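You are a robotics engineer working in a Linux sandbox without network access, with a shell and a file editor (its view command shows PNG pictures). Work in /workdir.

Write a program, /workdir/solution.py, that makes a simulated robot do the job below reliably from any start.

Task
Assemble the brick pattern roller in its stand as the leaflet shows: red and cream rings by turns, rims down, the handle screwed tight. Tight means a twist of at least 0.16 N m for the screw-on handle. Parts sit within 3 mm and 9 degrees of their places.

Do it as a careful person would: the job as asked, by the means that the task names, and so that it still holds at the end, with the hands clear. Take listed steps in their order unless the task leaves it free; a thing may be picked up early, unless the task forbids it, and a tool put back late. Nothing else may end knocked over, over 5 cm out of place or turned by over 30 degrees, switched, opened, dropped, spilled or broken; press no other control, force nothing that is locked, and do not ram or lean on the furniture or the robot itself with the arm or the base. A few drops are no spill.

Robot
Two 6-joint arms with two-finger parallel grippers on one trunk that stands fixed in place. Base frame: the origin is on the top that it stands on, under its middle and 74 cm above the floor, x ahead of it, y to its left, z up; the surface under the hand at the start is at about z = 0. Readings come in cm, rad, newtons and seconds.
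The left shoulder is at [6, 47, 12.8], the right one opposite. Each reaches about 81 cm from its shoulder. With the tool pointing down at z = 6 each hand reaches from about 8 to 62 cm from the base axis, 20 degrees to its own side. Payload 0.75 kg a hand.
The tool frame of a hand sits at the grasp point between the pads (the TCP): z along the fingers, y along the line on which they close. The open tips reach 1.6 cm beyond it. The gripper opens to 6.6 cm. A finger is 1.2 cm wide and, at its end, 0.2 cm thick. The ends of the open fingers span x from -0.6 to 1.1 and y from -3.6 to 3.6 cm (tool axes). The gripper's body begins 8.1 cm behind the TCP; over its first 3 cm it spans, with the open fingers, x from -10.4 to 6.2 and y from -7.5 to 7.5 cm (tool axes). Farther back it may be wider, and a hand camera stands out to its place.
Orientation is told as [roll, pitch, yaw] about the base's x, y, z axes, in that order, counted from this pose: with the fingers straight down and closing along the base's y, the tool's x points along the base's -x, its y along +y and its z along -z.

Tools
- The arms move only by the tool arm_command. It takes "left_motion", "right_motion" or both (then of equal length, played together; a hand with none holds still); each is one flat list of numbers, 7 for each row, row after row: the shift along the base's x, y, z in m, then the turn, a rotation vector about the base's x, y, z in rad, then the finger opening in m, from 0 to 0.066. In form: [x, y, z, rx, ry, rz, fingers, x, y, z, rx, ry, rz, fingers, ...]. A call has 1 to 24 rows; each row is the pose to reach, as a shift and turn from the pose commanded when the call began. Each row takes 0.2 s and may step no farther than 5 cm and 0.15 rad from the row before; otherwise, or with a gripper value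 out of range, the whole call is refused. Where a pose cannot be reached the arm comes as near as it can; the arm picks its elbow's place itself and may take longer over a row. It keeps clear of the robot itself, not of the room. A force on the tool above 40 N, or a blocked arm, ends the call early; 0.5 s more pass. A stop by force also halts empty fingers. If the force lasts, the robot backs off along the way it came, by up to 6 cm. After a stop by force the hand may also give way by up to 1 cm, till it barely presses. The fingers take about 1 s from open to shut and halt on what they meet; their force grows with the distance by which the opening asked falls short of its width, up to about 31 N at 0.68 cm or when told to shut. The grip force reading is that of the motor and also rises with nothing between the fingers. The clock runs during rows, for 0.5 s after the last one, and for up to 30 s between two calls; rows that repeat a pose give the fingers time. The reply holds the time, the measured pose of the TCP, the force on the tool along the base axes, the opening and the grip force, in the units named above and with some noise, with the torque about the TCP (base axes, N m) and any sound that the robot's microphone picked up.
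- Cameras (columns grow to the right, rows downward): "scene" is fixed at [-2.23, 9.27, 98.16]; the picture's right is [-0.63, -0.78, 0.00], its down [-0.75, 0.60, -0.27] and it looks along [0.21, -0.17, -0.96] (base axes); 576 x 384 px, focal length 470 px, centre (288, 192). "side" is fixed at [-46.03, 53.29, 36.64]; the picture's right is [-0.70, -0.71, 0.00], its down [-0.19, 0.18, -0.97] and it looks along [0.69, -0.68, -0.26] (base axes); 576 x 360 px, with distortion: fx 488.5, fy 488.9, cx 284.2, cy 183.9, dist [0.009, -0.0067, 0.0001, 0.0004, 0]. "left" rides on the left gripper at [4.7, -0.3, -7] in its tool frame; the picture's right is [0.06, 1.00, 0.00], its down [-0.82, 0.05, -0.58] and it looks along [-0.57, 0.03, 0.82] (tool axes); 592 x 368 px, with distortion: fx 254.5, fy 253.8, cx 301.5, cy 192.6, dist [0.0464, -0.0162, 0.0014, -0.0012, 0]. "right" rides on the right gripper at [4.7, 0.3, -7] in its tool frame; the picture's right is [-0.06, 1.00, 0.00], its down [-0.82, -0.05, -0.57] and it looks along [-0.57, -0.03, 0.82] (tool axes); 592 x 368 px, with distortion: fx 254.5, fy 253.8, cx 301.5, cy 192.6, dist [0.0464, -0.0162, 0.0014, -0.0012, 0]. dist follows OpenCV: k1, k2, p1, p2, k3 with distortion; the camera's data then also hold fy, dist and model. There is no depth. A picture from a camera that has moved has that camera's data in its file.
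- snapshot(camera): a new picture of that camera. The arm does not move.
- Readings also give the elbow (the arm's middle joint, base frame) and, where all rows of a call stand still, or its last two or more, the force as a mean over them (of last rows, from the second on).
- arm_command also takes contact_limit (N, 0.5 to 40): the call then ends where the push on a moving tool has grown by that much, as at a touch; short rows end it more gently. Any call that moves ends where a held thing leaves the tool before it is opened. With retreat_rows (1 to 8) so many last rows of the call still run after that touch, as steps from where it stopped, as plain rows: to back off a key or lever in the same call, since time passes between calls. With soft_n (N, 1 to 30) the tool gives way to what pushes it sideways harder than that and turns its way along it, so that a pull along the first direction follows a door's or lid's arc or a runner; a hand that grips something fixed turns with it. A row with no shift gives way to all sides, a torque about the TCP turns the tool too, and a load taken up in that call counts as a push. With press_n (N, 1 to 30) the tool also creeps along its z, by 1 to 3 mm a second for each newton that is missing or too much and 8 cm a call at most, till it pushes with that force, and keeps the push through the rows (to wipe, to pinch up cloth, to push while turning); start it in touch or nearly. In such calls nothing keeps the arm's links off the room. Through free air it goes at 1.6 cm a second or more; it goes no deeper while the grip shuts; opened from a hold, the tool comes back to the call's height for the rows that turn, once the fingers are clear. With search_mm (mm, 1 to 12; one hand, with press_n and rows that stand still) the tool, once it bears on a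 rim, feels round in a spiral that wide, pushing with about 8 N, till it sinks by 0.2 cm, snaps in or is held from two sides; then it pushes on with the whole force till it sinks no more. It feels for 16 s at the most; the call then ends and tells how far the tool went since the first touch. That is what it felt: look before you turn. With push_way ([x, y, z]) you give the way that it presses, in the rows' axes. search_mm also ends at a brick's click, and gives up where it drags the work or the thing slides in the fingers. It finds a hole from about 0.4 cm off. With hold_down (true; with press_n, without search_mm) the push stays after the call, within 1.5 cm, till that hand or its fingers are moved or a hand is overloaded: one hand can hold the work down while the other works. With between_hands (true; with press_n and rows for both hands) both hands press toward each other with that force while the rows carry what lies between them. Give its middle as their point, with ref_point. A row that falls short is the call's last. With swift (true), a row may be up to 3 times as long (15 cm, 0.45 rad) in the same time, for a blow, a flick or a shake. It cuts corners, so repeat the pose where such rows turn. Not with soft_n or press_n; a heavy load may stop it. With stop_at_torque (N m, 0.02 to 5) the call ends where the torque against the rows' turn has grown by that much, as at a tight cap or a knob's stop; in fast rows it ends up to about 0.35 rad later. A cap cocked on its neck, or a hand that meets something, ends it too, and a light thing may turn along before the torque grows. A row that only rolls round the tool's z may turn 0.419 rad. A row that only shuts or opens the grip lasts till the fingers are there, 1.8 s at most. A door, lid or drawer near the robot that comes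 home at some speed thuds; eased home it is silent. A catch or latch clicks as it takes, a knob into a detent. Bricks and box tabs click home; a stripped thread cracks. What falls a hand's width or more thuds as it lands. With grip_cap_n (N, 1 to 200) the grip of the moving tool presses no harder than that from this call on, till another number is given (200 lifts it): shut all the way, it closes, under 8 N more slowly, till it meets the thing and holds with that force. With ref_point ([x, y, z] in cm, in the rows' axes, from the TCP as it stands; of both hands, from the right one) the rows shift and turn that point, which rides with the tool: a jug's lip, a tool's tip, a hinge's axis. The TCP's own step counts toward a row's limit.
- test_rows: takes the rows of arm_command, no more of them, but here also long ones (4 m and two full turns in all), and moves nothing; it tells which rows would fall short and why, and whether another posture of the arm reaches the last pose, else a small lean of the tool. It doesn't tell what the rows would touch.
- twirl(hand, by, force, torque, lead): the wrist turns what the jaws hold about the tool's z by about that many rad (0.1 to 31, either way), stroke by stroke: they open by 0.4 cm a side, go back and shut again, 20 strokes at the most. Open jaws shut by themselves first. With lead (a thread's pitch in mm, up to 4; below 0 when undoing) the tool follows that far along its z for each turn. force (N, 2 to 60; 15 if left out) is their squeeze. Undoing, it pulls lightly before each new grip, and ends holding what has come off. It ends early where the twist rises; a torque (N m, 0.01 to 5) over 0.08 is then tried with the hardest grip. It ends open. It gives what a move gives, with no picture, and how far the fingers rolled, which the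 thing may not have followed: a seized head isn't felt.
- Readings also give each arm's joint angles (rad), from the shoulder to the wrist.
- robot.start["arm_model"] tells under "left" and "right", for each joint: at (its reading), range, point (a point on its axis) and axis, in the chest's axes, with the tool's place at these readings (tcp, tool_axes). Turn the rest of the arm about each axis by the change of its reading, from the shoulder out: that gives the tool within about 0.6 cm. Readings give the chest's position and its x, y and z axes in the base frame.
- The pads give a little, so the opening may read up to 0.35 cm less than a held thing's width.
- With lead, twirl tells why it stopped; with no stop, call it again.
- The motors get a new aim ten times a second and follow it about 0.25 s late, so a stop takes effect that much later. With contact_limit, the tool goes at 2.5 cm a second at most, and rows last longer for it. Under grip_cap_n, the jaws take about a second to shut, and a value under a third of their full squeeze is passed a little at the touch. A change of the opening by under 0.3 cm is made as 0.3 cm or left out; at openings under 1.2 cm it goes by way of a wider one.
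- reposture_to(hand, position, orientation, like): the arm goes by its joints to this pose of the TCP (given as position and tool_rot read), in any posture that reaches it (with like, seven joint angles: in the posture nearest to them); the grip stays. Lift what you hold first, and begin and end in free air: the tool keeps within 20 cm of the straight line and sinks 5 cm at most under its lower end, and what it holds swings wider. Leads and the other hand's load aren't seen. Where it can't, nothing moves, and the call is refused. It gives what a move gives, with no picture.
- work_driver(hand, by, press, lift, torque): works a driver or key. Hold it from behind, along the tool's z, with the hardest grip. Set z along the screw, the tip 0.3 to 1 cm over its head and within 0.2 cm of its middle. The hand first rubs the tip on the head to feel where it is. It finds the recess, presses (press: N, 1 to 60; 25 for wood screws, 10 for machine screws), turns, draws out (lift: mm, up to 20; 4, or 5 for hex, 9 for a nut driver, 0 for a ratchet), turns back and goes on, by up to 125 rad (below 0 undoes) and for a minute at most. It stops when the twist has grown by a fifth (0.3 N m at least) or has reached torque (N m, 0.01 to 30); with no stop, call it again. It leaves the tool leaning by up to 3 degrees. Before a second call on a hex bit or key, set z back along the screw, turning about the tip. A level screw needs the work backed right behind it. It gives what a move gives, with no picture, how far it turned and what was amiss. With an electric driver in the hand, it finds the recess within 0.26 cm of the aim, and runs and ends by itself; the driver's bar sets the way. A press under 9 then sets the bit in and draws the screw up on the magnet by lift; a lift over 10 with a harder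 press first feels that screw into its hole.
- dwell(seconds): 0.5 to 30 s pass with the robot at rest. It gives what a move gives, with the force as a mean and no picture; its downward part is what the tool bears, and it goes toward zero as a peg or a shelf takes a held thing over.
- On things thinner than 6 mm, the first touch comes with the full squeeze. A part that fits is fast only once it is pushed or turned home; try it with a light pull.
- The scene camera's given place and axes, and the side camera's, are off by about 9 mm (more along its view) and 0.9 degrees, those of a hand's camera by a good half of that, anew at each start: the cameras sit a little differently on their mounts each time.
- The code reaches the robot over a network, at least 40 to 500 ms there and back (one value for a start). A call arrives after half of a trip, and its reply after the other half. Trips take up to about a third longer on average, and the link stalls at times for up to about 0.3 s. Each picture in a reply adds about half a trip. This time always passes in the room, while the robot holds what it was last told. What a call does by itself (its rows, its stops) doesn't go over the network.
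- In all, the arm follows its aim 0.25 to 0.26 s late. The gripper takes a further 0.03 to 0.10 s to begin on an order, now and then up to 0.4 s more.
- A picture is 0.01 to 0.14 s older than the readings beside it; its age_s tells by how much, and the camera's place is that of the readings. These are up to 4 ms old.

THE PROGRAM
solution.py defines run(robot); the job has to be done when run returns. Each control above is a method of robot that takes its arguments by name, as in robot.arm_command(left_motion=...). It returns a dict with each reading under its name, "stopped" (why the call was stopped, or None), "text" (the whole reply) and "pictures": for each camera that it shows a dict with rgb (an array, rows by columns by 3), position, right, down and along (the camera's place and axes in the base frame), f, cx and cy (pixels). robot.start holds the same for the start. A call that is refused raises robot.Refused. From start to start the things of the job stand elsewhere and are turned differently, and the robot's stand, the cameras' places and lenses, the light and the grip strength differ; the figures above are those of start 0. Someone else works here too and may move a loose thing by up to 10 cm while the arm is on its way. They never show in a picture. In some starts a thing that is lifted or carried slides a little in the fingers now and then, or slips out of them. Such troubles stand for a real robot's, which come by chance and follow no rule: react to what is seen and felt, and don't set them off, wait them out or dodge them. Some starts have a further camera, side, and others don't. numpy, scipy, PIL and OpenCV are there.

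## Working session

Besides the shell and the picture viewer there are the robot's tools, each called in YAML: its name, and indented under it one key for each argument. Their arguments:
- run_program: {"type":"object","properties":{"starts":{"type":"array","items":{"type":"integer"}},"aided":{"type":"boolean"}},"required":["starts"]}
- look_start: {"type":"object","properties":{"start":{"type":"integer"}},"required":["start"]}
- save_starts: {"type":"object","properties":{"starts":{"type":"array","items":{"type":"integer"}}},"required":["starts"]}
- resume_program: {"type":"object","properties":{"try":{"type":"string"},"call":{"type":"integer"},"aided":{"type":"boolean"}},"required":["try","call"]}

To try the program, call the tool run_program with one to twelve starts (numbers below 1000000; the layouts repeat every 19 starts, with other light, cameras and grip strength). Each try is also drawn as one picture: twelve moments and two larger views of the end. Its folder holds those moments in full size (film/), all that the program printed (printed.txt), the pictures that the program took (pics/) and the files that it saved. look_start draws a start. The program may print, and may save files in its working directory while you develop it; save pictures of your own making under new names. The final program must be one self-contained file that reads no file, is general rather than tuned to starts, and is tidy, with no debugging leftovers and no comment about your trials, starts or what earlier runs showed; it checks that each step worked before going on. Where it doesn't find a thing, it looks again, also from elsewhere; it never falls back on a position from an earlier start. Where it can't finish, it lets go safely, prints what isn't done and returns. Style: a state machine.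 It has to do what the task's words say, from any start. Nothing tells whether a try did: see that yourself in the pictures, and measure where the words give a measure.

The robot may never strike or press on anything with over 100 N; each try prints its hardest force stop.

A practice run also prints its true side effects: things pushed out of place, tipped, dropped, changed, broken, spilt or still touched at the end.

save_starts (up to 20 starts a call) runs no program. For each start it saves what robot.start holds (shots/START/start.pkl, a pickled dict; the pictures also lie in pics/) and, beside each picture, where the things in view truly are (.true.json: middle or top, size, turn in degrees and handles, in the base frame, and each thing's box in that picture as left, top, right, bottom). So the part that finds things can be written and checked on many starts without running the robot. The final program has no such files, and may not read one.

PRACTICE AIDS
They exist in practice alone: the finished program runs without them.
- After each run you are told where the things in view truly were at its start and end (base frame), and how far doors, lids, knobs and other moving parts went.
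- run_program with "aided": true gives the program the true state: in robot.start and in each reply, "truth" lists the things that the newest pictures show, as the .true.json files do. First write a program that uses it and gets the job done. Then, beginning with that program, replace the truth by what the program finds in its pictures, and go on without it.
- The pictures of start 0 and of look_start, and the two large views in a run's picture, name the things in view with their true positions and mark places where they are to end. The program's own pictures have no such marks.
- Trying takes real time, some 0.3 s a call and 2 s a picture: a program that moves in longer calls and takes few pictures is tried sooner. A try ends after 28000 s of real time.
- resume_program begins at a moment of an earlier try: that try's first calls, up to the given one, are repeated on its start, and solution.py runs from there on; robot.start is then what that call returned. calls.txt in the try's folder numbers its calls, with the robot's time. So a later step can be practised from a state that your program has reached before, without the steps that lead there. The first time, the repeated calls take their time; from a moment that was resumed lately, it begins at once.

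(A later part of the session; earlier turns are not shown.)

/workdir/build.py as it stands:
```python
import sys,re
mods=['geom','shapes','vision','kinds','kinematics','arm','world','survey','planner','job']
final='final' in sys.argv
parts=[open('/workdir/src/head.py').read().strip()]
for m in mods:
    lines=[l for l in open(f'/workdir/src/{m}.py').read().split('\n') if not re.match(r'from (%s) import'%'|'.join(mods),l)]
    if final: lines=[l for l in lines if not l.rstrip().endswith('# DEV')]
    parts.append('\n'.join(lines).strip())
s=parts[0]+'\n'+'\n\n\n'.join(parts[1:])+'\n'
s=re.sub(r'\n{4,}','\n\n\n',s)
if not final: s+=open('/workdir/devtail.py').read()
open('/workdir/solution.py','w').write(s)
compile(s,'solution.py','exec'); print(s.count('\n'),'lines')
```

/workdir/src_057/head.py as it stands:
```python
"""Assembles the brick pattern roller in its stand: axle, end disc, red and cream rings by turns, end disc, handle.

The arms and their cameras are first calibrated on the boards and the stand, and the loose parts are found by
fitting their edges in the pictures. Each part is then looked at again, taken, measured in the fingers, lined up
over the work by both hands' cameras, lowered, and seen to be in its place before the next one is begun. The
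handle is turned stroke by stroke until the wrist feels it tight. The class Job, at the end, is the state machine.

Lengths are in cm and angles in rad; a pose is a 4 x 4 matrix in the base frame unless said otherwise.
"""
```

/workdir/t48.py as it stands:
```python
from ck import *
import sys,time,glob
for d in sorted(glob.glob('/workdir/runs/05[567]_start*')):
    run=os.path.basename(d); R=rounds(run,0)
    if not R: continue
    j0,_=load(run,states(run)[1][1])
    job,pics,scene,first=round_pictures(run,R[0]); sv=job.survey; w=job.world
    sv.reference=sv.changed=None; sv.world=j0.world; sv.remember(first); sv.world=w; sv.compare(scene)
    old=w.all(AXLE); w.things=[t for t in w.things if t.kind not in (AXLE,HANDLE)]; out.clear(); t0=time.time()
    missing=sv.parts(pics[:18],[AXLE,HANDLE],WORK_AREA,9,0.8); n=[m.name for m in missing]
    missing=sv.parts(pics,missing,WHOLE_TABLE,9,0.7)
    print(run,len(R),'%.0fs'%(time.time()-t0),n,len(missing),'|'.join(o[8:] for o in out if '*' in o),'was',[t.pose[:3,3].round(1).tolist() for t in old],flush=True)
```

```bash
cd /workdir && sed -n 60,233p src/arm.py
```

```text
    half = opening / 2
    finger = [(0.2, half + 0.12, 1.25, 0.2), (0.8, half + 0.12, 1.25, 0.2), (0.4, half + 0.3, 0.4, 0.8),
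              (0.2, half + 0.7, -1.3, 1.5), (0.0, half + 1.2, -3.8, 2.3), (0.0, half + 1.4, -6.5, 2.5)]
    body = [(0, y, -10, 3.0) for y in (-5.3, -2, 2, 5.3)] + [(4.6, 0, -9.2, 3.3), (-5, 0, -11, 3.2), (-8.2, 0, -11, 3.5),
                                                           (0, 0, -14.5, 4.2), (0, 0, -20, 4.2)]
    return np.array(finger + [(x, -y, z, r) for x, y, z, r in finger] + body)


class Arm:
    """One arm with its camera. Postures and poses are true ones: the readings plus the calibrated offsets."""

    def __init__(self, link, side):
        self.link, self.side, start = link, side, link.readings
        self.chain = Chain(start["arm_model"][side], np.array(start["chest position"]))
        axes = Rotation.from_euler("xyz", start[side + "_tool_rot"]).as_matrix() @ DOWNWARD
        self.mount = inv(frame(start[side + "_position"], axes)) @ Picture(start["pictures"][side]).pose
        self.offsets, self.opening, self.load, self.grasp, self.hold = np.zeros(6), OPEN, None, None, None
        self.aim, self.astray, self.leads, self.ways = self.reading, False, LEADS.copy(), np.zeros(6, int)
        self.shunned = []

    @property
    def reading(self):
        return np.array(self.link.readings[self.side + "_joint angles"])[JOINTS]

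    @property
    def posture(self):
        return self.reading + self.offsets

    @property
    def tool(self):
        return self.chain.tool(self.posture)

    @property
    def width(self):
        return self.link.readings[self.side + "_gripper_width"]

    @property
    def holding(self):
        """Whether the shut fingers are still as wide as the part that they took."""
        return self.width > self.grasp.width - 0.7

    @property
    def twist(self):
        """The torque on the tool about its own axis (N m)."""
        return float(self.chain.tool(self.reading)[:3, 2] @ self.link.readings[self.side + "_moment"])

    def spheres(self, postures, opening):
        """Middles and radii of spheres round the hand and, the last four, round the arm, in the base frame."""
        elbow, wrist, tool = self.chain.links(postures)
        hand = hand_spheres(opening)
        limb = np.stack([wrist + share * (elbow - wrist) for share in (0.2, 0.4, 0.7)] + [self.chain.crook(postures)], -2)
        return np.concatenate([carry(tool, hand[:, :3]), limb], -2), np.r_[hand[:, 3], np.full(4, 4.0)]

    def picture(self, hide_fingers=True):
        picture = self.link.picture(self.side)
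        picture.pose = self.tool @ self.mount
        for hull in Fingers(self.width).hulls() if hide_fingers else ():
            picture.block(carry(self.tool, hull), 3)
        return picture

    def follow(self, postures, stride=3.0, free=True, **options):
        """Go through the postures, at most stride cm a row, leading each joint by its lag. False if stopped.

        After a free move, what is left of the error goes into the leads for the next moves.
        """
        aims, here, passed = [self.aim], self.posture, self.posture
        for goal in postures:
            moving = np.abs(goal - passed) > 0.002
            self.ways, passed = np.where(moving, goal > passed, self.ways), np.where(moving, goal, passed)
            for posture in np.linspace(here, goal, self.strides(here, goal, stride) + 1)[1:]:
                aim = posture - self.offsets + self.leads[range(6), self.ways] * burden(posture)
                aims += list(np.linspace(aims[-1], aim, self.strides(aims[-1], aim, 4.0) + 1)[1:])
            here = goal
        for first in range(1, len(aims), 24):
            if not self.send(aims[first:first + 24], **options):
                return False
        log('    miss', self.side, np.round(1000 * (self.posture - here)), 'lead', np.round(1000 * self.leads[range(6), self.ways]))  # DEV
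        free = free and len(aims) > 1
        if free and self.astray:
            self.aim, self.astray = self.aim + self.posture - here, False
        elif free:
            self.leads[range(6), self.ways] += 0.7 * (here - self.posture) / burden(here)
            self.leads = np.clip(self.leads, LEADS - 0.018, LEADS + 0.018)
        return True

    def strides(self, start, goal, stride):
        """How many rows it takes between two postures, with at most stride cm or stride / 30 rad a row."""
        line = self.chain.tool(np.linspace(start, goal, 9))
        steps = step_between(line[:-1], line[1:])
        return int(8 * max(norm(steps[:, :3]).max(), 30 * norm(steps[:, 3:]).max()) / stride) + 1

    def rows(self, aims):
        origin, poses = self.chain.tool(self.aim), self.chain.tool(np.array(aims))
        rows = np.column_stack([(poses[:, :3, 3] - origin[:3, 3]) / 100, rotvec(poses[:, :3, :3] @ origin[:3, :3].T),
                                np.full(len(poses), self.opening / 100)])
        return {self.side + "_motion": rows.ravel().tolist()}

    def send(self, aims, **options):
        done = self.link.call("arm_command", **self.rows(aims), **options)
        return self.arrive(aims[-1], done)

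    def arrive(self, aim, done):
        """Keep track of the robot's aim. After a stop it is only roughly known, till a free move shows it."""
        self.aim, self.astray = (aim, self.astray) if done else (self.reading + LEADS.mean(1) * burden(self.reading), True)
        return done

    def find_waist_limit(self):
        """Ask how far the waist may turn toward the trunk before the robot counts it as meeting itself."""
        turns = np.linspace(1.15, 1.61, 24)
        text = self.link.robot.test_rows(**self.rows([np.r_[turn, self.aim[1:]] for turn in turns]))["text"]
        short = re.search(r"fall short: row (\d+)", text)
        self.chain.limits[0, 1] = (turns[max(0, int(short.group(1)) - 2)] if short else turns[-1]) - 0.02
        log('waist limit', self.chain.limits[0, 1], text[:200])  # DEV

    def swing(self, posture):
        """Have the robot take the arm to a posture by a way of its own, after which its aim is known."""
        aim = posture - self.offsets + LEADS.mean(1) * burden(posture)
        pose = self.chain.tool(aim)
        done = self.link.call("reposture_to", hand=self.side, position=pose[:3, 3].tolist(),
                              orientation=Rotation.from_matrix(pose[:3, :3] @ DOWNWARD).as_euler("xyz").tolist(),
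                              like=np.insert(aim, 2, 0).tolist())
        self.astray &= not done
        return self.arrive(aim, done)

    def line(self, goal, start=None):
        """Postures along the straight line to a pose of the tool."""
        postures = [self.posture if start is None else start]
        pose = self.chain.tool(postures[0])
        step = step_between(pose, goal)
        count = int(max(norm(step[:3]) / 1.5, norm(step[3:]) / 0.1)) + 1
        for k in range(count):
            postures.append(self.chain.posture(nudge(pose, step * (k + 1) / count), postures[-1]))
        return postures[1:]

    def slide(self, goal, **options):
        return self.follow(self.line(goal), **options)

    def settle(self, goal, tolerance, start=None):
        """Bring the tool to a pose, within a tolerance (cm) if it can. Each correction takes a run-up in all
        joints, so that none sticks: from a start pose, or else from above. Fingers that stay well short of the
        pose rest on something, and are not pushed on. False if stopped."""
        leads, done = self.leads.copy(), self.slide(goal)
        if start is not None and step_between(goal, self.tool)[2] < -0.5:
            log('  held back', step_between(goal, self.tool))  # DEV
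            self.leads = leads
            return done
        posture = self.chain.posture(goal, self.posture)
        run_up = self.chain.posture(raised(goal, 1.0) if start is None else start, posture) - posture
        run_up = posture + np.copysign(np.maximum(np.abs(run_up), 0.012), run_up)
        for _ in range(3):
            miss = step_between(goal, self.tool)
            log('  settle', _, miss)  # DEV
            if not done or (norm(miss[:3]) < tolerance and norm(miss[3:]) < tolerance / 8):
                break
            done = self.follow([run_up]) and self.follow([posture, posture])
        else: log('  settle end', step_between(goal, self.tool))  # DEV
        return done

    def back_off(self, distance):
        return self.slide(self.tool @ frame(-distance * UP))

    def square_up(self):
        """A square part on which the fingers have closed down to its width lies flat between them."""
        if self.grasp.square and self.width < self.grasp.width + 0.02:
            self.hold = self.hold @ upright(0, 0, 0, wrap(np.arctan2(self.hold[1, 1], self.hold[1, 0]), QUARTER))

    def grip(self, opening):
        """Open or shut the fingers and wait until they are at rest."""
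        self.opening = opening
        for waited in range(4):
            before = self.width
            self.send([self.aim])
            if abs(self.width - opening) < 0.1 or (waited and abs(self.width - before) < 0.04):
                break
```

```bash
cat /tmp/t48.txt | cut -c1-200
```

```text
055_start6000 1 47s [] 0  axle 1.06 0.71 [21.6 -9.1  2.1] 95| handle 1.26 0.68 [ 11.  -23.7   0.9] 1 was [[21.7, -9.2, 1.9]]
055_start6001 12 96s ['axle'] 0  handle 1.15 0.60 [ 11.7 -22.6   0.8] 1| axle 0.78 0.51 [ 42.8 -14.4   1.7] 79 was [[42.5, -14.5, 2.6]]
055_start6002 1 52s [] 0  axle 1.14 0.68 [25.3 -7.6  2.2] 96| handle 1.06 0.56 [ 11.6 -27.7   1.1] 6 was [[25.3, -7.7, 2.0]]
055_start6003 2 43s [] 0  axle 1.03 0.60 [15.5 -7.2  1.2] 72| handle 1.13 0.61 [ 11.3 -23.    0.8] 0 was [[15.5, -7.4, 1.5]]
055_start6004 1 46s [] 0  axle 1.03 0.64 [ 24.6 -14.2   2.2] 95| handle 1.16 0.62 [ 11.3 -27.8   1. ] 5 was [[24.4, -14.1, 2.3]]
055_start6005 1 46s [] 0  axle 0.89 0.56 [25.1 -5.   1.6] 91| handle 1.04 0.53 [ 11.9 -28.3   1. ] 2 was [[24.8, -5.4, 1.7]]
055_start6006 1 46s [] 0  handle 1.30 0.70 [ 21.1 -33.    0.8] 1| axle 0.82 0.58 [ 30.6 -19.1   2.6] 94 was [[30.4, -19.3, 2.5]]
055_start6008 15 108s ['axle'] 0  handle 1.20 0.62 [ 17.1 -32.8   1.1] 1| axle 0.99 0.59 [ 26.  -13.2   7.2] 101 was []
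055_start6009 1 50s [] 0  axle 1.18 0.69 [25.3 -9.   2.7] 93| handle 1.26 0.64 [ 16.1 -28.2   1. ] 2 was [[25.4, -9.1, 2.7]]
056_start6010 1 112s ['axle'] 0  handle 1.38 0.76 [ 11.3 -28.2   1. ] 1| axle 1.13 0.75 [ 16.  -12.1   4.3] 105 was [[16.4, -12.5, 4.6]]
056_start6011 3 51s [] 0  axle 0.91 0.53 [ 36.8 -24.8   0.9] 0| handle 0.96 0.48 [ 16.3 -23.4   0.8] 1 was [[36.9, -24.6, 0.8]]
056_start6012 1 48s [] 0  axle 1.18 0.72 [18.1 -7.9  3.2] 100| handle 1.28 0.67 [ 16.7 -27.9   0.8] 1 was [[18.2, -7.8, 3.0]]
056_start6013 1 84s ['axle'] 0  handle 1.05 0.53 [ 21.3 -28.1   0.8] 1| axle 0.75 0.53 [ 30.8 -13.5   2.8] 95 was [[30.7, -13.5, 2.8]]
056_start6014 15 49s [] 0  axle 1.10 0.68 [16.2  1.1  4.4] 12| handle 1.31 0.72 [ 10.5 -23.1   0.9] 1 was []
056_start6015 1 50s [] 0  axle 1.05 0.70 [ 20.1 -14.8   2.6] 93| handle 1.33 0.72 [ 12.4 -27.9   0.8] 1 was [[20.0, -14.7, 2.6]]
056_start6016 3 49s [] 0  axle 0.87 0.51 [ 37.3 -20.8   1.9] 94| handle 1.08 0.57 [ 17.  -33.5   0.9] 3 was [[37.3, -20.6, 2.0]]
056_start6017 1 47s [] 0  axle 1.13 0.70 [ 30.5 -11.6   2. ] 96| handle 1.10 0.63 [ 11.4 -28.4   0.9] 3 was [[30.5, -11.6, 2.0]]
056_start6019 1 46s [] 0  axle 1.20 0.73 [ 39.1 -23.4   2. ] 94| handle 1.15 0.58 [ 11.  -23.9   1. ] 1 was [[39.3, -23.2, 2.0]]
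056_start6020 1 101s ['axle'] 0  handle 1.05 0.52 [ 11.9 -23.1   0.9] 2| axle 0.82 0.57 [ 26.3 -18.5   2.4] 94 was [[26.6, -18.1, 2.7]]
```

```bash
sleep 120; tail -n +20 /tmp/t48.txt | cut -c1-200
```

```text
056_start6021 1 107s ['axle'] 0  handle 1.18 0.65 [ 12.  -28.2   0.8] 0| axle 0.96 0.60 [ 37.7 -18.1   1.8] 93 was [[37.8, -18.3, 1.6]]
057_start6014 1 47s [] 0  axle 1.30 0.80 [21.9 -1.2  2.5] 97| handle 1.37 0.73 [ 10.1 -23.6   0.8] 0 was [[22.0, -1.3, 2.3]]
057_start6015 1 52s [] 0  axle 1.15 0.70 [ 33.  -28.7   1.9] 95| handle 1.10 0.59 [ 12.  -28.    0.8] 1 was [[32.6, -29.2, 2.0]]
057_start6018 1 48s [] 0  axle 1.21 0.77 [ 20.7 -15.7   2.2] 96| handle 1.21 0.65 [ 10.6 -28.8   0.9] 3 was [[20.6, -15.8, 2.3]]
057_start6019 1 54s [] 0  axle 0.98 0.64 [ 23.1 -12.5   2.4] 97| handle 1.09 0.57 [ 11.  -23.7   1. ] 0 was [[23.4, -12.6, 2.6]]
057_start6022 2 53s [] 0  axle 0.96 0.62 [ 20.2 -17.3   2.8] 95| handle 0.99 0.51 [ 11.2 -23.1   0.8] 1 was [[20.3, -17.3, 2.5]]
057_start6023 1 116s ['axle'] 0  handle 1.36 0.77 [ 10.9 -28.1   0.8] 2| axle 0.90 0.50 [ 25.5 -19.1   1.2] 1 was [[25.4, -18.9, 1.1]]
057_start6024 2 44s [] 0  axle 1.01 0.63 [ 44.7 -37.9   2. ] 95| handle 1.15 0.61 [ 11.7 -28.1   0.8] 1 was []
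057_start6025 15 119s ['axle'] 0  handle 0.95 0.50 [ 21.4 -33.5   0.8] 2| axle 0.81 0.63 [ 29.6 -27.2   2.8] 95 was []
057_start6026 1 52s [] 0  axle 1.16 0.67 [18.6  2.5  1.6] 0| handle 1.26 0.66 [  6.2 -22.8   1. ] 1 was [[18.7, 2.1, 1.4]]
057_start6027 3 47s [] 0  axle 1.15 0.68 [ 43.  -15.    1.9] 94| handle 1.17 0.61 [ 16.7 -32.6   1. ] 1 was [[43.2, -14.9, 2.0]]
```

```bash
cd /workdir && sleep 100; tail -n 2 /tmp/t48.txt | cut -c1-200; cat stunt_drops3_off.py | head -5; cp stunt_drops3_off.py stunt.py && python build.py && cp -r src src_059; pgrep -f t48.py
```

```text
057_start6028 1 51s [] 0  axle 0.95 0.59 [ 34.9 -14.4   2. ] 96| handle 1.11 0.57 [ 15.9 -28.3   0.9] 3 was [[34.9, -14.3, 2.0]]
057_start6029 1 46s [] 0  axle 1.21 0.74 [ 24.7 -15.6   2.1] 96| handle 1.19 0.65 [ 10.9 -27.9   0.9] 1 was [[24.8, -15.6, 2.2]]
# practice only: drop three parts in mid-carry
START=int(_os.getcwd().split('start')[-1]); _did=set(); _rng=np.random.default_rng(START)
_drops={0,9,*[int(k) for k in _rng.choice(np.arange(1,9),1,replace=False)]}
def stunts(job,state):
    if state=='carry' and job.done in _drops and job.done not in _did:
2157 lines
```

run_program:
  starts: [6030,6031,6032,6033,6034,6035,6036,6037,6038,6039,6040,6041]
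  aided: false

```text
start 6030: the program ran to its end; ended at 2053 s after 1101 calls; force stops 1, the hardest at 40 N; side effects: none; picture: runs/059_start6030/film.png
truly, at the start (base frame, cm): roller stand middle [22.2, 3.0, 2.5], turned -83.0 degrees; roller axle middle [37.1, -24.8, 8.1], turned 13.0 degrees; end disc middle [16.5, -14.0, 1.3], turned -90.0 degrees; red pattern ring middle [12.8, 26.6, 1.4], turned -137.0 degrees; cream pattern ring middle [25.4, 19.1, 1.4], turned -122.0 degrees; red pattern ring middle [16.0, 17.0, 1.4], turned -90.0 degrees; cream pattern ring middle [37.9, 31.1, 1.1], turned -84.0 degrees; red pattern ring middle [23.0, 29.2, 1.4], turned -33.0 degrees; cream pattern ring middle [33.0, 17.0, 1.4], turned -90.0 degrees; end disc middle [30.5, -14.0, 1.3], turned -90.0 degrees; screw-on handle middle [16.5, -23.0, 3.6], turned -90.0 degrees; roller leaflet middle [52.1, -2.4, 13.3], turned -90.0 degrees; axle parts board middle [24.5, -18.5, 1.9], turned -90.0 degrees; ring parts board middle [24.5, 21.5, 0.4], turned -90.0 degrees; grey trial tile middle [56.0, -36.5, 0.4], turned -99.0 degrees
truly, at the end (base frame, cm): roller stand middle [22.2, 3.0, 2.5], turned -83.0 degrees; roller axle middle [22.2, 3.0, 9.1], turned 95.0 degrees; end disc middle [22.2, 3.0, 15.1], turned -88.0 degrees; red pattern ring middle [22.2, 3.0, 8.6], turned -176.0 degrees; cream pattern ring middle [22.2, 3.0, 14.1], turned -88.0 degrees; red pattern ring middle [22.2, 3.0, 13.0], turned -88.0 degrees; cream pattern ring middle [22.2, 3.0, 9.7], turned 93.0 degrees; red pattern ring middle [22.2, 3.0, 10.8], turned 3.0 degrees; cream pattern ring middle [22.2, 3.0, 11.9], turned -177.0 degrees; end disc middle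 [22.2, 3.0, 7.6], turned 94.0 degrees; screw-on handle middle [22.2, 3.0, 18.3], turned 176.0 degrees; ring parts board middle [24.5, 21.5, 0.4], turned -90.0 degrees; axle parts board middle [24.5, -18.5, 1.9], turned -90.0 degrees; sealed plaster tub middle [53.5, 61.5, 6.4], turned -75.0 degrees; grey trial tile middle [56.0, -36.5, 0.4], turned -99.0 degrees; red trial tile middle [56.0, -53.5, 0.4], turned -84.0 degrees
Setback: the axle slipped out of the fingers.
Setback: the axle is not to be seen on the work.
Setback: no axle is within sight and reach.
Setback: no axle is within sight and reach.
Setback: no axle is within sight and reach.
Setback: the fingers did not get round the axle.
Setback: no axle is within sight and reach.
Setback: the axle lay awkwardly.
Setback: the axle did not go on.
Setback: the red ring slipped out of the fingers.
Setback: the red ring is not to be seen on the work.
Setback: the handle slipped out of the fingers.
Setback: the handle is not to be seen on the work.
Setback: no handle is within sight and reach.
Setback: the handle lay awkwardly.
The roller is assembled, and its handle is tightened to 0.30 N m.

start 6031: the program ran to its end; ended at 1499 s after 923 calls; force stops 0; side effects: none; picture: runs/059_start6031/film.png
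truly, at the start (base frame, cm): roller stand middle [21.6, -2.1, 2.5], turned -88.0 degrees; roller axle middle [49.3, -33.4, 1.3], turned -85.0 degrees; end disc middle [16.5, -19.0, 1.3], turned -90.0 degrees; red pattern ring middle [16.0, 21.0, 1.4], turned -90.0 degrees; cream pattern ring middle [24.5, 12.0, 1.4], turned -90.0 degrees; red pattern ring middle [17.5, 13.7, 1.4], turned 147.0 degrees; cream pattern ring middle [33.3, 18.7, 1.4], turned 56.0 degrees; red pattern ring middle [27.1, 26.9, 1.1], turned 164.0 degrees; cream pattern ring middle [33.0, 12.0, 1.4], turned -90.0 degrees; end disc middle [30.5, -19.0, 1.3], turned -90.0 degrees; screw-on handle middle [16.5, -28.0, 3.6], turned -90.0 degrees; ring parts board middle [24.5, 16.5, 0.4], turned -90.0 degrees; roller leaflet middle [52.4, -0.6, 13.3], turned -91.0 degrees; axle parts board middle [24.5, -23.5, 1.9], turned -90.0 degrees
truly, at the end (base frame, cm): roller stand middle [21.6, -2.1, 2.5], turned -88.0 degrees; roller axle middle [21.6, -2.1, 9.1], turned -91.0 degrees; end disc middle [21.6, -2.1, 15.1], turned 176.0 degrees; red pattern ring middle [21.6, -2.1, 10.8], turned -93.0 degrees; cream pattern ring middle [21.6, -2.1, 14.1], turned -94.0 degrees; red pattern ring middle [21.6, -2.1, 13.0], turned 177.0 degrees; cream pattern ring middle [21.6, -2.1, 9.7], turned -2.0 degrees; red pattern ring middle [21.6, -2.1, 8.6], turned 88.0 degrees; cream pattern ring middle [21.6, -2.1, 11.9], turned -93.0 degrees; end disc middle [21.6, -2.1, 7.6], turned 179.0 degrees; screw-on handle middle [21.6, -2.1, 18.3], turned 94.0 degrees; axle parts board middle [24.5, -23.5, 1.9], turned -90.0 degrees; ring parts board middle [24.7, 16.4, 0.4], turned -90.0 degrees; sealed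 plaster tub middle [53.5, 56.5, 6.4], turned -75.0 degrees; grey trial tile middle [56.0, -41.5, 0.4], turned -99.0 degrees
Setback: the axle lay awkwardly.
Setback: the axle slipped out of the fingers.
Setback: the axle is not to be seen on the work.
Setback: the end disc is not as it was seen.
Setback: the red ring slipped out of the fingers.
Setback: the red ring is not to be seen on the work.
Setback: the handle slipped out of the fingers.
Setback: the handle is not to be seen on the work.
The roller is assembled, and its handle is tightened to 0.35 N m.

start 6032: the program ran to its end; ended at 2038 s after 1075 calls; force stops 0; side effects: none; picture: runs/059_start6032/film.png
truly, at the start (base frame, cm): roller stand middle [27.1, -4.0, 2.5], turned -94.0 degrees; roller axle middle [35.5, -27.5, 8.3], turned -90.0 degrees; end disc middle [21.5, -19.0, 1.3], turned -90.0 degrees; red pattern ring middle [24.8, 21.5, 1.4], turned 28.0 degrees; cream pattern ring middle [29.5, 12.0, 1.4], turned -90.0 degrees; red pattern ring middle [20.7, 13.5, 1.4], turned -177.0 degrees; cream pattern ring middle [41.2, 19.1, 1.4], turned 168.0 degrees; red pattern ring middle [33.9, 26.5, 1.2], turned 163.0 degrees; cream pattern ring middle [38.0, 12.0, 1.4], turned -90.0 degrees; end disc middle [35.5, -19.0, 1.3], turned -90.0 degrees; screw-on handle middle [21.5, -28.0, 3.6], turned -90.0 degrees; ring parts board middle [29.5, 16.5, 0.4], turned -90.0 degrees; axle parts board middle [29.5, -23.5, 1.9], turned -90.0 degrees; roller leaflet middle [58.3, -3.0, 13.3], turned -90.0 degrees
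truly, at the end (base frame, cm): roller stand middle [27.1, -4.0, 2.5], turned -94.0 degrees; roller axle middle [27.1, -4.0, 9.1], turned 84.0 degrees; end disc middle [27.1, -4.0, 15.1], turned 170.0 degrees; red pattern ring middle [27.1, -3.9, 8.6], turned -7.0 degrees; cream pattern ring middle [27.1, -4.0, 14.1], turned -10.0 degrees; red pattern ring middle [27.1, -4.0, 13.0], turned -99.0 degrees; cream pattern ring middle [27.1, -3.9, 9.7], turned 172.0 degrees; red pattern ring middle [27.1, -4.0, 10.8], turned 172.0 degrees; cream pattern ring middle [27.1, -4.0, 11.9], turned -99.0 degrees; end disc middle [27.1, -3.9, 7.6], turned 173.0 degrees; screw-on handle middle [27.1, -4.0, 18.3], turned 136.0 degrees; axle parts board middle [29.3, -23.5, 1.9], turned -90.0 degrees; ring parts board middle [29.5, 16.5, 0.4], turned -90.0 degrees; sealed plaster tub middle [58.5, 56.5, 6.4], turned -75.0 degrees
Setback: the axle slipped out of the fingers.
Setback: the axle is not to be seen on the work.
Setback: the axle did not go on.
Setback: the axle did not go on.
Setback: the red ring is not as it was seen.
Setback: the red ring slipped out of the fingers.
Setback: the red ring is not to be seen on the work.
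Setback: the red ring did not go on.
Setback: the handle slipped out of the fingers.
Setback: the handle is not to be seen on the work.
Setback: the handle is not as it was seen.
Setback: the handle lay awkwardly.
The roller is assembled, and its handle is tightened to 0.33 N m.

start 6033: the program ran to its end; ended at 1570 s after 961 calls; force stops 0; side effects: none; picture: runs/059_start6033/film.png
truly, at the start (base frame, cm): roller stand middle [16.6, 0.9, 2.5], turned -98.0 degrees; roller axle middle [24.9, -23.2, 8.3], turned -92.0 degrees; end disc middle [11.1, -14.2, 1.3], turned -92.0 degrees; red pattern ring middle [6.0, 24.3, 1.2], turned 78.0 degrees; cream pattern ring middle [19.5, 17.0, 1.4], turned -90.0 degrees; red pattern ring middle [11.0, 17.0, 1.4], turned -90.0 degrees; cream pattern ring middle [27.0, 31.5, 1.2], turned -59.0 degrees; red pattern ring middle [19.5, 26.0, 1.4], turned -90.0 degrees; cream pattern ring middle [29.8, 21.3, 1.4], turned 156.0 degrees; end disc middle [25.1, -14.7, 1.3], turned -92.0 degrees; screw-on handle middle [10.8, -23.2, 3.6], turned -92.0 degrees; roller leaflet middle [47.0, -4.7, 13.3], turned -88.0 degrees; ring parts board middle [19.5, 21.5, 0.4], turned -90.0 degrees; axle parts board middle [19.0, -19.0, 1.9], turned -92.0 degrees; grey trial tile middle [51.0, -36.5, 0.4], turned -99.0 degrees; sealed plaster tub middle [48.5, 61.5, 6.4], turned -75.0 degrees
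truly, at the end (base frame, cm): roller stand middle [16.6, 0.9, 2.5], turned -98.0 degrees; roller axle middle [16.6, 0.9, 9.1], turned 170.0 degrees; end disc middle [16.6, 0.9, 15.1], turned -104.0 degrees; red pattern ring middle [16.6, 0.9, 13.0], turned 77.0 degrees; cream pattern ring middle [16.6, 0.9, 14.1], turned -103.0 degrees; red pattern ring middle [16.6, 0.9, 10.8], turned -102.0 degrees; cream pattern ring middle [16.6, 0.9, 9.7], turned 79.0 degrees; red pattern ring middle [16.6, 0.9, 8.6], turned -101.0 degrees; cream pattern ring middle [16.6, 0.9, 11.9], turned 168.0 degrees; end disc middle [16.6, 0.9, 7.6], turned -101.0 degrees; screw-on handle middle [16.6, 0.9, 18.3], turned -23.0 degrees; ring parts board middle [19.5, 21.5, 0.4], turned -90.0 degrees; axle parts board middle [18.9, -19.1, 1.9], turned -92.0 degrees; sealed plaster tub middle [48.5, 61.5, 6.4], turned -75.0 degrees; grey trial tile middle [51.0, -36.5, 0.4], turned -99.0 degrees; red trial tile middle [51.0, -53.5, 0.4], turned -84.0 degrees
Setback: the axle slipped out of the fingers.
Setback: the axle is not to be seen on the work.
Setback: the axle did not go on.
Setback: the end disc is not as it was seen.
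Setback: the end disc slipped out of the fingers.
Setback: the end disc is not to be seen on the work.
The roller is assembled, and its handle is tightened to 0.32 N m.

start 6034: the program ran to its end; ended at 1695 s after 986 calls; force stops 0; side effects: none; picture: runs/059_start6034/film.png
truly, at the start (base frame, cm): roller stand middle [17.5, -3.8, 2.5], turned -76.0 degrees; roller axle middle [43.1, -32.5, 1.4], turned -98.0 degrees; end disc middle [11.5, -19.0, 1.3], turned -90.0 degrees; red pattern ring middle [10.5, 18.8, 1.4], turned 4.0 degrees; cream pattern ring middle [19.8, 12.3, 1.4], turned -92.0 degrees; red pattern ring middle [11.3, 12.5, 1.4], turned -92.0 degrees; cream pattern ring middle [27.0, 24.8, 1.4], turned 122.0 degrees; red pattern ring middle [18.9, 26.9, 1.2], turned 96.0 degrees; cream pattern ring middle [29.6, 12.2, 1.4], turned 82.0 degrees; end disc middle [25.5, -19.0, 1.3], turned -90.0 degrees; screw-on handle middle [11.5, -28.0, 3.6], turned -90.0 degrees; roller leaflet middle [48.0, -2.9, 13.3], turned -91.0 degrees; ring parts board middle [20.0, 16.8, 0.4], turned -92.0 degrees; axle parts board middle [19.5, -23.5, 1.9], turned -90.0 degrees; grey trial tile middle [51.0, -41.7, 0.4], turned -98.0 degrees
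truly, at the end (base frame, cm): roller stand middle [17.5, -3.8, 2.5], turned -76.0 degrees; roller axle middle [17.5, -3.8, 9.1], turned -78.0 degrees; end disc middle [17.5, -3.8, 7.6], turned -79.0 degrees; red pattern ring middle [17.5, -3.8, 13.0], turned 9.0 degrees; cream pattern ring middle [17.5, -3.8, 14.1], turned -81.0 degrees; red pattern ring middle [17.5, -3.8, 10.8], turned -80.0 degrees; cream pattern ring middle [17.5, -3.8, 11.9], turned 100.0 degrees; red pattern ring middle [17.5, -3.8, 8.6], turned -169.0 degrees; cream pattern ring middle [17.5, -3.8, 9.7], turned 100.0 degrees; end disc middle [17.5, -3.8, 15.1], turned -82.0 degrees; screw-on handle middle [17.5, -3.8, 18.3], turned 75.0 degrees; axle parts board middle [19.5, -23.5, 1.9], turned -90.0 degrees; sealed plaster tub middle [48.5, 56.5, 6.4], turned -75.0 degrees; ring parts board middle [20.0, 16.8, 0.4], turned -92.0 degrees; grey trial tile middle [51.0, -41.7, 0.4], turned -98.0 degrees; red trial tile middle [51.0, -58.5, 0.4], turned -84.0 degrees
Setback: the axle lay awkwardly.
Setback: the axle slipped out of the fingers.
Setback: the axle is not to be seen on the work.
Setback: the axle did not go on.
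Setback: the axle did not go on.
Setback: the red ring is not as it was seen.
Setback: the red ring slipped out of the fingers.
Setback: the red ring is not to be seen on the work.
Setback: the handle slipped out of the fingers.
Setback: the handle is not to be seen on the work.
The roller is assembled, and its handle is tightened to 0.31 N m.

start 6035: the program ran to its end; ended at 1656 s after 932 calls; force stops 0; side effects: none; picture: runs/059_start6035/film.png
truly, at the start (base frame, cm): roller stand middle [23.0, -9.5, 2.5], turned -80.0 degrees; roller axle middle [43.8, -29.1, 5.5], turned 177.0 degrees; end disc middle [16.5, -24.0, 1.3], turned -90.0 degrees; red pattern ring middle [16.0, 16.0, 1.4], turned -90.0 degrees; cream pattern ring middle [24.5, 7.0, 1.4], turned -90.0 degrees; red pattern ring middle [15.0, 9.1, 1.4], turned 134.0 degrees; cream pattern ring middle [32.4, 18.0, 1.4], turned -59.0 degrees; red pattern ring middle [24.5, 16.0, 1.4], turned -90.0 degrees; cream pattern ring middle [35.6, 9.1, 1.4], turned 65.0 degrees; end disc middle [30.5, -24.0, 1.3], turned -90.0 degrees; screw-on handle middle [16.5, -33.0, 3.6], turned -90.0 degrees; axle parts board middle [24.5, -28.5, 1.9], turned -90.0 degrees; ring parts board middle [24.5, 11.5, 0.4], turned -90.0 degrees; roller leaflet middle [52.4, -7.9, 13.3], turned -86.0 degrees; grey trial tile middle [56.0, -46.5, 0.4], turned -99.0 degrees
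truly, at the end (base frame, cm): roller stand middle [23.0, -9.5, 2.5], turned -80.0 degrees; roller axle middle [23.0, -9.5, 9.1], turned -82.0 degrees; end disc middle [23.0, -9.5, 15.1], turned -175.0 degrees; red pattern ring middle [23.0, -9.5, 10.8], turned 6.0 degrees; cream pattern ring middle [23.0, -9.5, 9.7], turned -83.0 degrees; red pattern ring middle [23.0, -9.5, 13.0], turned 96.0 degrees; cream pattern ring middle [23.0, -9.5, 14.1], turned 5.0 degrees; red pattern ring middle [23.0, -9.5, 8.6], turned -83.0 degrees; cream pattern ring middle [23.0, -9.5, 11.9], turned 96.0 degrees; end disc middle [23.0, -9.6, 7.6], turned -173.0 degrees; screw-on handle middle [23.0, -9.5, 18.3], turned 147.0 degrees; axle parts board middle [24.5, -28.5, 1.9], turned -90.0 degrees; ring parts board middle [24.5, 11.5, 0.4], turned -90.0 degrees; grey trial tile middle [56.0, -46.5, 0.4], turned -99.0 degrees
Setback: the axle slipped out of the fingers.
Setback: the axle is not to be seen on the work.
Setback: the red ring slipped out of the fingers.
Setback: the red ring is not to be seen on the work.
Setback: the handle slipped out of the fingers.
Setback: the handle is not to be seen on the work.
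The roller is assembled, and its handle is tightened to 0.34 N m.

start 6036: the program ran to its end; ended at 4268 s after 1801 calls; force stops 0; side effects: none; picture: runs/059_start6036/film.png
truly, at the start (base frame, cm): roller stand middle [18.2, -4.8, 2.5], turned -92.0 degrees; roller axle middle [44.1, -30.4, 1.3], turned -79.0 degrees; end disc middle [11.5, -19.0, 1.3], turned -90.0 degrees; red pattern ring middle [11.0, 21.0, 1.4], turned -90.0 degrees; cream pattern ring middle [24.2, 12.4, 1.4], turned -25.0 degrees; red pattern ring middle [11.8, 14.4, 1.4], turned 22.0 degrees; cream pattern ring middle [31.1, 22.9, 1.4], turned -55.0 degrees; red pattern ring middle [22.0, 24.9, 1.4], turned -26.0 degrees; cream pattern ring middle [33.0, 12.3, 1.2], turned 74.0 degrees; end disc middle [25.5, -19.0, 1.3], turned -90.0 degrees; screw-on handle middle [11.5, -28.0, 3.6], turned -90.0 degrees; roller leaflet middle [48.5, -4.7, 13.3], turned -89.0 degrees; ring parts board middle [19.5, 16.5, 0.4], turned -90.0 degrees; axle parts board middle [19.5, -23.5, 1.9], turned -90.0 degrees; grey trial tile middle [51.0, -41.5, 0.4], turned -99.0 degrees
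truly, at the end (base frame, cm): roller stand middle [18.2, -4.8, 2.5], turned -92.0 degrees; roller axle middle [18.3, -4.8, 9.1], turned 88.0 degrees; end disc middle [18.3, -4.8, 7.6], turned -92.0 degrees; red pattern ring middle [18.2, -4.7, 13.0], turned -3.0 degrees; cream pattern ring middle [18.2, -4.8, 11.9], turned -2.0 degrees; red pattern ring middle [18.3, -4.8, 10.8], turned 89.0 degrees; cream pattern ring middle [18.3, -4.7, 14.1], turned -2.0 degrees; red pattern ring middle [18.3, -4.8, 8.6], turned -2.0 degrees; cream pattern ring middle [18.3, -4.7, 9.7], turned -92.0 degrees; end disc middle [18.3, -4.8, 15.1], turned 178.0 degrees; screw-on handle middle [19.5, 0.0, 4.2], turned -23.0 degrees; axle parts board middle [19.5, -23.5, 1.9], turned -90.0 degrees; sealed plaster tub middle [48.5, 56.5, 6.4], turned -75.0 degrees; grey trial tile middle [51.1, -41.5, 0.4], turned -100.0 degrees; ring parts board middle [19.5, 16.5, 0.4], turned -90.0 degrees; red trial tile middle [52.1, -57.8, 0.4], turned -84.0 degrees
Setback: the axle lay awkwardly.
Setback: the axle slipped out of the fingers.
Setback: the axle lay awkwardly.
Setback: the axle slipped out of the fingers.
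Setback: the axle is not to be seen on the work.
Setback: the axle slipped out of the fingers.
Setback: the axle did not go on.
Setback: the end disc slipped out of the fingers.
Setback: the end disc is not to be seen on the work.
Setback: the handle slipped out of the fingers.
Setback: the handle is not to be seen on the work.
Setback: the fingers missed the handle.
Setback: the handle is not as it was seen.
Setback: no handle is within sight and reach.
Setback: the handle is not as it was seen.
Setback: the handle is not as it was seen.
Setback: no handle is within sight and reach.
Setback: the fingers missed the handle.
Setback: the handle is not as it was seen.
Setback: no handle is within sight and reach.
Setback: the handle is not as it was seen.
Setback: the handle is not as it was seen.
Setback: the handle is not as it was seen.
Setback: the handle is not as it was seen.
Setback: the handle is not as it was seen.
Setback: the handle is not as it was seen.
Stopped: the handle is not as it was seen. Still to be put on: handle. The handle is not screwed home.

start 6037: the program ran to its end; ended at 1791 s after 1073 calls; force stops 1, the hardest at 40 N; side effects: none; picture: runs/059_start6037/film.png
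truly, at the start (base frame, cm): roller stand middle [16.1, -3.0, 2.5], turned -99.0 degrees; roller axle middle [24.9, -27.9, 8.3], turned -88.0 degrees; end disc middle [10.6, -19.8, 1.3], turned -88.0 degrees; red pattern ring middle [13.6, 20.6, 1.4], turned -77.0 degrees; cream pattern ring middle [19.8, 13.2, 1.4], turned -92.0 degrees; red pattern ring middle [11.3, 13.6, 1.4], turned -92.0 degrees; cream pattern ring middle [28.6, 21.9, 1.4], turned -92.0 degrees; red pattern ring middle [20.6, 20.0, 1.4], turned -178.0 degrees; cream pattern ring middle [32.7, 14.0, 1.4], turned 65.0 degrees; end disc middle [32.5, -23.5, 1.1], turned -83.0 degrees; screw-on handle middle [10.9, -28.8, 3.6], turned -88.0 degrees; roller leaflet middle [47.5, -4.1, 13.3], turned -89.0 degrees; axle parts board middle [18.8, -24.1, 1.9], turned -88.0 degrees; ring parts board middle [19.9, 17.7, 0.4], turned -92.0 degrees; grey trial tile middle [51.0, -41.5, 0.4], turned -99.0 degrees
truly, at the end (base frame, cm): roller stand middle [20.9, -0.8, 2.5], turned -100.0 degrees; roller axle middle [20.9, -0.8, 9.1], turned -102.0 degrees; end disc middle [20.9, -0.8, 7.6], turned -103.0 degrees; red pattern ring middle [20.9, -0.8, 13.0], turned -105.0 degrees; cream pattern ring middle [20.9, -0.8, 14.1], turned -106.0 degrees; red pattern ring middle [20.9, -0.8, 10.8], turned -105.0 degrees; cream pattern ring middle [20.9, -0.8, 11.9], turned -105.0 degrees; red pattern ring middle [20.9, -0.8, 8.6], turned 166.0 degrees; cream pattern ring middle [20.9, -0.8, 9.7], turned -14.0 degrees; end disc middle [20.9, -0.8, 15.1], turned -16.0 degrees; screw-on handle middle [20.9, -0.8, 18.3], turned 37.0 degrees; axle parts board middle [18.6, -24.6, 1.9], turned -88.0 degrees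; sealed plaster tub middle [48.5, 56.5, 6.4], turned -75.0 degrees; ring parts board middle [19.9, 17.7, 0.4], turned -92.0 degrees; grey trial tile middle [51.0, -41.5, 0.4], turned -99.0 degrees; red trial tile middle [51.0, -58.5, 0.4], turned -84.0 degrees
Setback: the axle slipped out of the fingers.
Setback: the axle is not to be seen on the work.
Setback: the axle lay awkwardly.
Setback: the work is not to be seen below the axle.
Setback: the end disc slipped out of the fingers.
Setback: the end disc is not to be seen on the work.
Setback: the handle slipped out of the fingers.
Setback: the handle is not to be seen on the work.
Setback: the fingers did not get round the handle.
Setback: the handle lay awkwardly.
Setback: the work is not to be seen below the handle.
Setback: the handle did not take the thread.
Setback: the handle is not to be seen on the work.
Setback: the handle lay awkwardly.
The roller is assembled, and its handle is tightened to 0.34 N m.

start 6038: the program ran to its end; ended at 1442 s after 932 calls; force stops 0; side effects: none; picture: runs/059_start6038/film.png
truly, at the start (base frame, cm): roller stand middle [15.6, -0.6, 2.5], turned -92.0 degrees; roller axle middle [38.4, -19.7, 5.8], turned -87.0 degrees; end disc middle [10.8, -14.8, 1.3], turned -88.0 degrees; red pattern ring middle [9.4, 24.2, 1.4], turned 135.0 degrees; cream pattern ring middle [22.4, 17.9, 1.4], turned -15.0 degrees; red pattern ring middle [11.0, 17.0, 1.4], turned -90.0 degrees; cream pattern ring middle [24.7, 28.8, 1.4], turned -70.0 degrees; red pattern ring middle [17.8, 27.6, 1.4], turned 100.0 degrees; cream pattern ring middle [30.8, 21.3, 1.4], turned 103.0 degrees; end disc middle [24.7, -14.3, 1.3], turned -88.0 degrees; screw-on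 handle middle [11.1, -23.8, 3.6], turned -88.0 degrees; roller leaflet middle [47.4, 0.3, 13.3], turned -89.0 degrees; ring parts board middle [19.5, 21.5, 0.4], turned -90.0 degrees; axle parts board middle [18.9, -19.0, 1.9], turned -88.0 degrees; sealed plaster tub middle [48.5, 61.5, 6.4], turned -75.0 degrees
truly, at the end (base frame, cm): roller stand middle [15.6, -0.6, 2.5], turned -92.0 degrees; roller axle middle [15.6, -0.6, 9.1], turned -4.0 degrees; end disc middle [15.6, -0.6, 7.6], turned -95.0 degrees; red pattern ring middle [15.6, -0.6, 13.0], turned 83.0 degrees; cream pattern ring middle [15.6, -0.6, 14.1], turned -7.0 degrees; red pattern ring middle [15.7, -0.6, 10.8], turned -96.0 degrees; cream pattern ring middle [15.6, -0.6, 9.7], turned -96.0 degrees; red pattern ring middle [15.6, -0.6, 8.6], turned 85.0 degrees; cream pattern ring middle [15.6, -0.6, 11.9], turned 84.0 degrees; end disc middle [15.6, -0.6, 15.1], turned -98.0 degrees; screw-on handle middle [15.6, -0.6, 18.3], turned 49.0 degrees; ring parts board middle [19.6, 21.4, 0.4], turned -90.0 degrees; axle parts board middle [18.9, -19.0, 1.9], turned -88.0 degrees; sealed plaster tub middle [48.5, 61.5, 6.4], turned -75.0 degrees; grey trial tile middle [51.0, -36.5, 0.4], turned -99.0 degrees; red trial tile middle [51.0, -53.5, 0.4], turned -84.0 degrees
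Setback: the axle slipped out of the fingers.
Setback: the axle is not to be seen on the work.
Setback: the red ring slipped out of the fingers.
Setback: the red ring is not to be seen on the work.
Setback: the handle slipped out of the fingers.
Setback: the handle is not to be seen on the work.
Setback: the way to the stand is blocked.
The roller is assembled, and its handle is tightened to 0.30 N m.

start 6039: the program ran to its end; ended at 1958 s after 986 calls; force stops 0; side effects: none; picture: runs/059_start6039/film.png
truly, at the start (base frame, cm): roller stand middle [15.6, 2.0, 2.5], turned -83.0 degrees; roller axle middle [32.9, -38.9, 1.3], turned 2.0 degrees; end disc middle [11.5, -14.0, 1.3], turned -90.0 degrees; red pattern ring middle [11.0, 26.0, 1.4], turned -90.0 degrees; cream pattern ring middle [21.2, 16.9, 1.4], turned 8.0 degrees; red pattern ring middle [9.4, 19.1, 1.4], turned -141.0 degrees; cream pattern ring middle [29.6, 26.5, 1.4], turned 24.0 degrees; red pattern ring middle [18.8, 28.5, 1.4], turned 17.0 degrees; cream pattern ring middle [31.4, 18.5, 1.4], turned 166.0 degrees; end disc middle [25.5, -14.0, 1.3], turned -90.0 degrees; screw-on handle middle [11.5, -23.0, 3.6], turned -90.0 degrees; roller leaflet middle [46.5, 6.8, 13.3], turned -93.0 degrees; axle parts board middle [19.5, -18.5, 1.9], turned -90.0 degrees; ring parts board middle [19.5, 21.5, 0.4], turned -90.0 degrees; grey trial tile middle [51.0, -36.5, 0.4], turned -99.0 degrees
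truly, at the end (base frame, cm): roller stand middle [15.6, 2.0, 2.5], turned -83.0 degrees; roller axle middle [15.6, 2.0, 9.1], turned 5.0 degrees; end disc middle [15.6, 2.0, 15.1], turned -180.0 degrees; red pattern ring middle [15.6, 2.0, 8.6], turned -87.0 degrees; cream pattern ring middle [15.6, 2.0, 14.1], turned 1.0 degrees; red pattern ring middle [15.6, 2.0, 13.0], turned -178.0 degrees; cream pattern ring middle [15.6, 2.0, 9.7], turned 3.0 degrees; red pattern ring middle [15.6, 2.0, 10.8], turned 92.0 degrees; cream pattern ring middle [15.6, 2.0, 11.9], turned 2.0 degrees; end disc middle [15.6, 2.0, 7.6], turned -176.0 degrees; screw-on handle middle [15.6, 2.0, 18.3], turned -37.0 degrees; ring parts board middle [19.5, 21.5, 0.4], turned -90.0 degrees; axle parts board middle [19.5, -18.5, 1.9], turned -90.0 degrees; sealed plaster tub middle [48.5, 61.5, 6.4], turned -75.0 degrees; grey trial tile middle [51.0, -36.5, 0.4], turned -99.0 degrees; red trial tile middle [51.0, -53.5, 0.4], turned -84.0 degrees
Setback: the axle slipped out of the fingers.
Setback: the axle is not to be seen on the work.
Setback: the way to the stand is blocked.
Setback: the way to the stand is blocked.
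Setback: the way to the stand is blocked.
Setback: the way to the stand is blocked.
Setback: the way to the stand is blocked.
Setback: the way to the stand is blocked.
Setback: the axle can't be put on as it is held.
Setback: the axle could not be laid down.
Setback: the cream ring slipped out of the fingers.
Setback: the cream ring is not to be seen on the work.
Setback: the red ring is not as it was seen.
Setback: the handle slipped out of the fingers.
Setback: the handle is not to be seen on the work.
The roller is assembled, and its handle is tightened to 0.32 N m.

start 6040: the program ran to its end; ended at 1449 s after 915 calls; force stops 0; side effects: none; picture: runs/059_start6040/film.png
truly, at the start (base frame, cm): roller stand middle [17.4, -4.2, 2.5], turned -95.0 degrees; roller axle middle [38.6, -19.4, 6.1], turned -2.0 degrees; end disc middle [11.5, -19.0, 1.3], turned -90.0 degrees; red pattern ring middle [5.8, 22.2, 1.2], turned 100.0 degrees; cream pattern ring middle [20.9, 16.0, 1.4], turned 114.0 degrees; red pattern ring middle [10.8, 13.9, 1.4], turned 39.0 degrees; cream pattern ring middle [27.6, 25.4, 1.4], turned 99.0 degrees; red pattern ring middle [20.2, 27.1, 1.1], turned 60.0 degrees; cream pattern ring middle [28.0, 12.0, 1.4], turned -90.0 degrees; end disc middle [25.5, -19.0, 1.3], turned -90.0 degrees; screw-on handle middle [11.5, -28.0, 3.6], turned -90.0 degrees; roller leaflet middle [47.6, -9.3, 13.3], turned -91.0 degrees; ring parts board middle [19.5, 16.5, 0.4], turned -90.0 degrees; axle parts board middle [19.5, -23.5, 1.9], turned -90.0 degrees; grey trial tile middle [51.0, -41.5, 0.4], turned -99.0 degrees
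truly, at the end (base frame, cm): roller stand middle [17.4, -4.2, 2.5], turned -95.0 degrees; roller axle middle [17.4, -4.2, 9.1], turned 83.0 degrees; end disc middle [17.4, -4.2, 7.6], turned -98.0 degrees; red pattern ring middle [17.4, -4.2, 13.0], turned 170.0 degrees; cream pattern ring middle [17.4, -4.2, 14.1], turned 80.0 degrees; red pattern ring middle [17.4, -4.2, 10.8], turned 81.0 degrees; cream pattern ring middle [17.4, -4.2, 11.9], turned 81.0 degrees; red pattern ring middle [17.4, -4.2, 8.6], turned 82.0 degrees; cream pattern ring middle [17.4, -4.2, 9.7], turned -8.0 degrees; end disc middle [17.4, -4.2, 15.1], turned -101.0 degrees; screw-on handle middle [17.4, -4.2, 18.3], turned 45.0 degrees; axle parts board middle [19.5, -23.5, 1.9], turned -90.0 degrees; sealed plaster tub middle [48.5, 56.5, 6.4], turned -75.0 degrees; grey trial tile middle [51.0, -41.5, 0.4], turned -99.0 degrees; ring parts board middle [19.5, 16.5, 0.4], turned -90.0 degrees; red trial tile middle [51.0, -58.5, 0.4], turned -84.0 degrees
Setback: the axle slipped out of the fingers.
Setback: the axle is not to be seen on the work.
Setback: the axle did not go on.
Setback: the axle did not go on.
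Setback: the axle is not to be seen in the fingers.
Setback: the red ring slipped out of the fingers.
Setback: the red ring is not to be seen on the work.
Setback: the handle did not take the thread.
The roller is assembled, and its handle is tightened to 0.30 N m.

start 6041: the program ran to its end; ended at 2301 s after 1119 calls; force stops 0; side effects: none; picture: runs/059_start6041/film.png
truly, at the start (base frame, cm): roller stand middle [16.7, 2.2, 2.5], turned -89.0 degrees; roller axle middle [25.5, -22.5, 8.3], turned -90.0 degrees; end disc middle [33.3, -13.3, 1.1], turned 0.0 degrees; red pattern ring middle [7.4, 25.9, 1.4], turned -180.0 degrees; cream pattern ring middle [23.0, 20.3, 1.4], turned -40.0 degrees; red pattern ring middle [11.0, 17.0, 1.4], turned -90.0 degrees; cream pattern ring middle [27.0, 31.3, 1.3], turned 71.0 degrees; red pattern ring middle [19.3, 28.8, 1.4], turned 72.0 degrees; cream pattern ring middle [32.4, 16.9, 1.4], turned 176.0 degrees; end disc middle [25.5, -14.0, 1.3], turned -90.0 degrees; screw-on handle middle [11.5, -23.0, 3.6], turned -90.0 degrees; roller leaflet middle [47.9, 0.0, 13.3], turned -88.0 degrees; axle parts board middle [19.5, -18.5, 1.9], turned -90.0 degrees; ring parts board middle [19.5, 21.5, 0.4], turned -90.0 degrees; grey trial tile middle [51.0, -36.5, 0.4], turned -99.0 degrees
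truly, at the end (base frame, cm): roller stand middle [16.7, 2.2, 2.5], turned -89.0 degrees; roller axle middle [16.7, 2.2, 9.1], turned -91.0 degrees; end disc middle [16.8, 2.2, 7.6], turned 178.0 degrees; red pattern ring middle [16.7, 2.2, 10.8], turned 177.0 degrees; cream pattern ring middle [16.7, 2.2, 14.1], turned -5.0 degrees; red pattern ring middle [16.8, 2.2, 8.6], turned -93.0 degrees; cream pattern ring middle [16.7, 2.2, 11.9], turned 176.0 degrees; red pattern ring middle [16.7, 2.2, 13.0], turned -4.0 degrees; cream pattern ring middle [16.7, 2.2, 9.7], turned 87.0 degrees; end disc middle [16.7, 2.2, 15.1], turned -95.0 degrees; screw-on handle middle [16.7, 2.2, 18.3], turned -43.0 degrees; ring parts board middle [19.5, 21.5, 0.4], turned -90.0 degrees; axle parts board middle [19.5, -18.5, 1.9], turned -90.0 degrees; sealed plaster tub middle [48.5, 61.5, 6.4], turned -75.0 degrees; grey trial tile middle [51.0, -36.5, 0.4], turned -99.0 degrees; red trial tile middle [51.0, -53.5, 0.4], turned -84.0 degrees
Setback: the axle slipped out of the fingers.
Setback: the axle is not to be seen on the work.
Setback: the axle is not to be seen on the work.
Setback: the axle did not go on.
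Setback: the axle did not go on.
Setback: the axle did not go on.
Setback: the axle did not go on.
Setback: the red ring slipped out of the fingers.
Setback: the red ring is not to be seen on the work.
Setback: the handle slipped out of the fingers.
Setback: the handle is not to be seen on the work.
The roller is assembled, and its handle is tightened to 0.33 N m.
```

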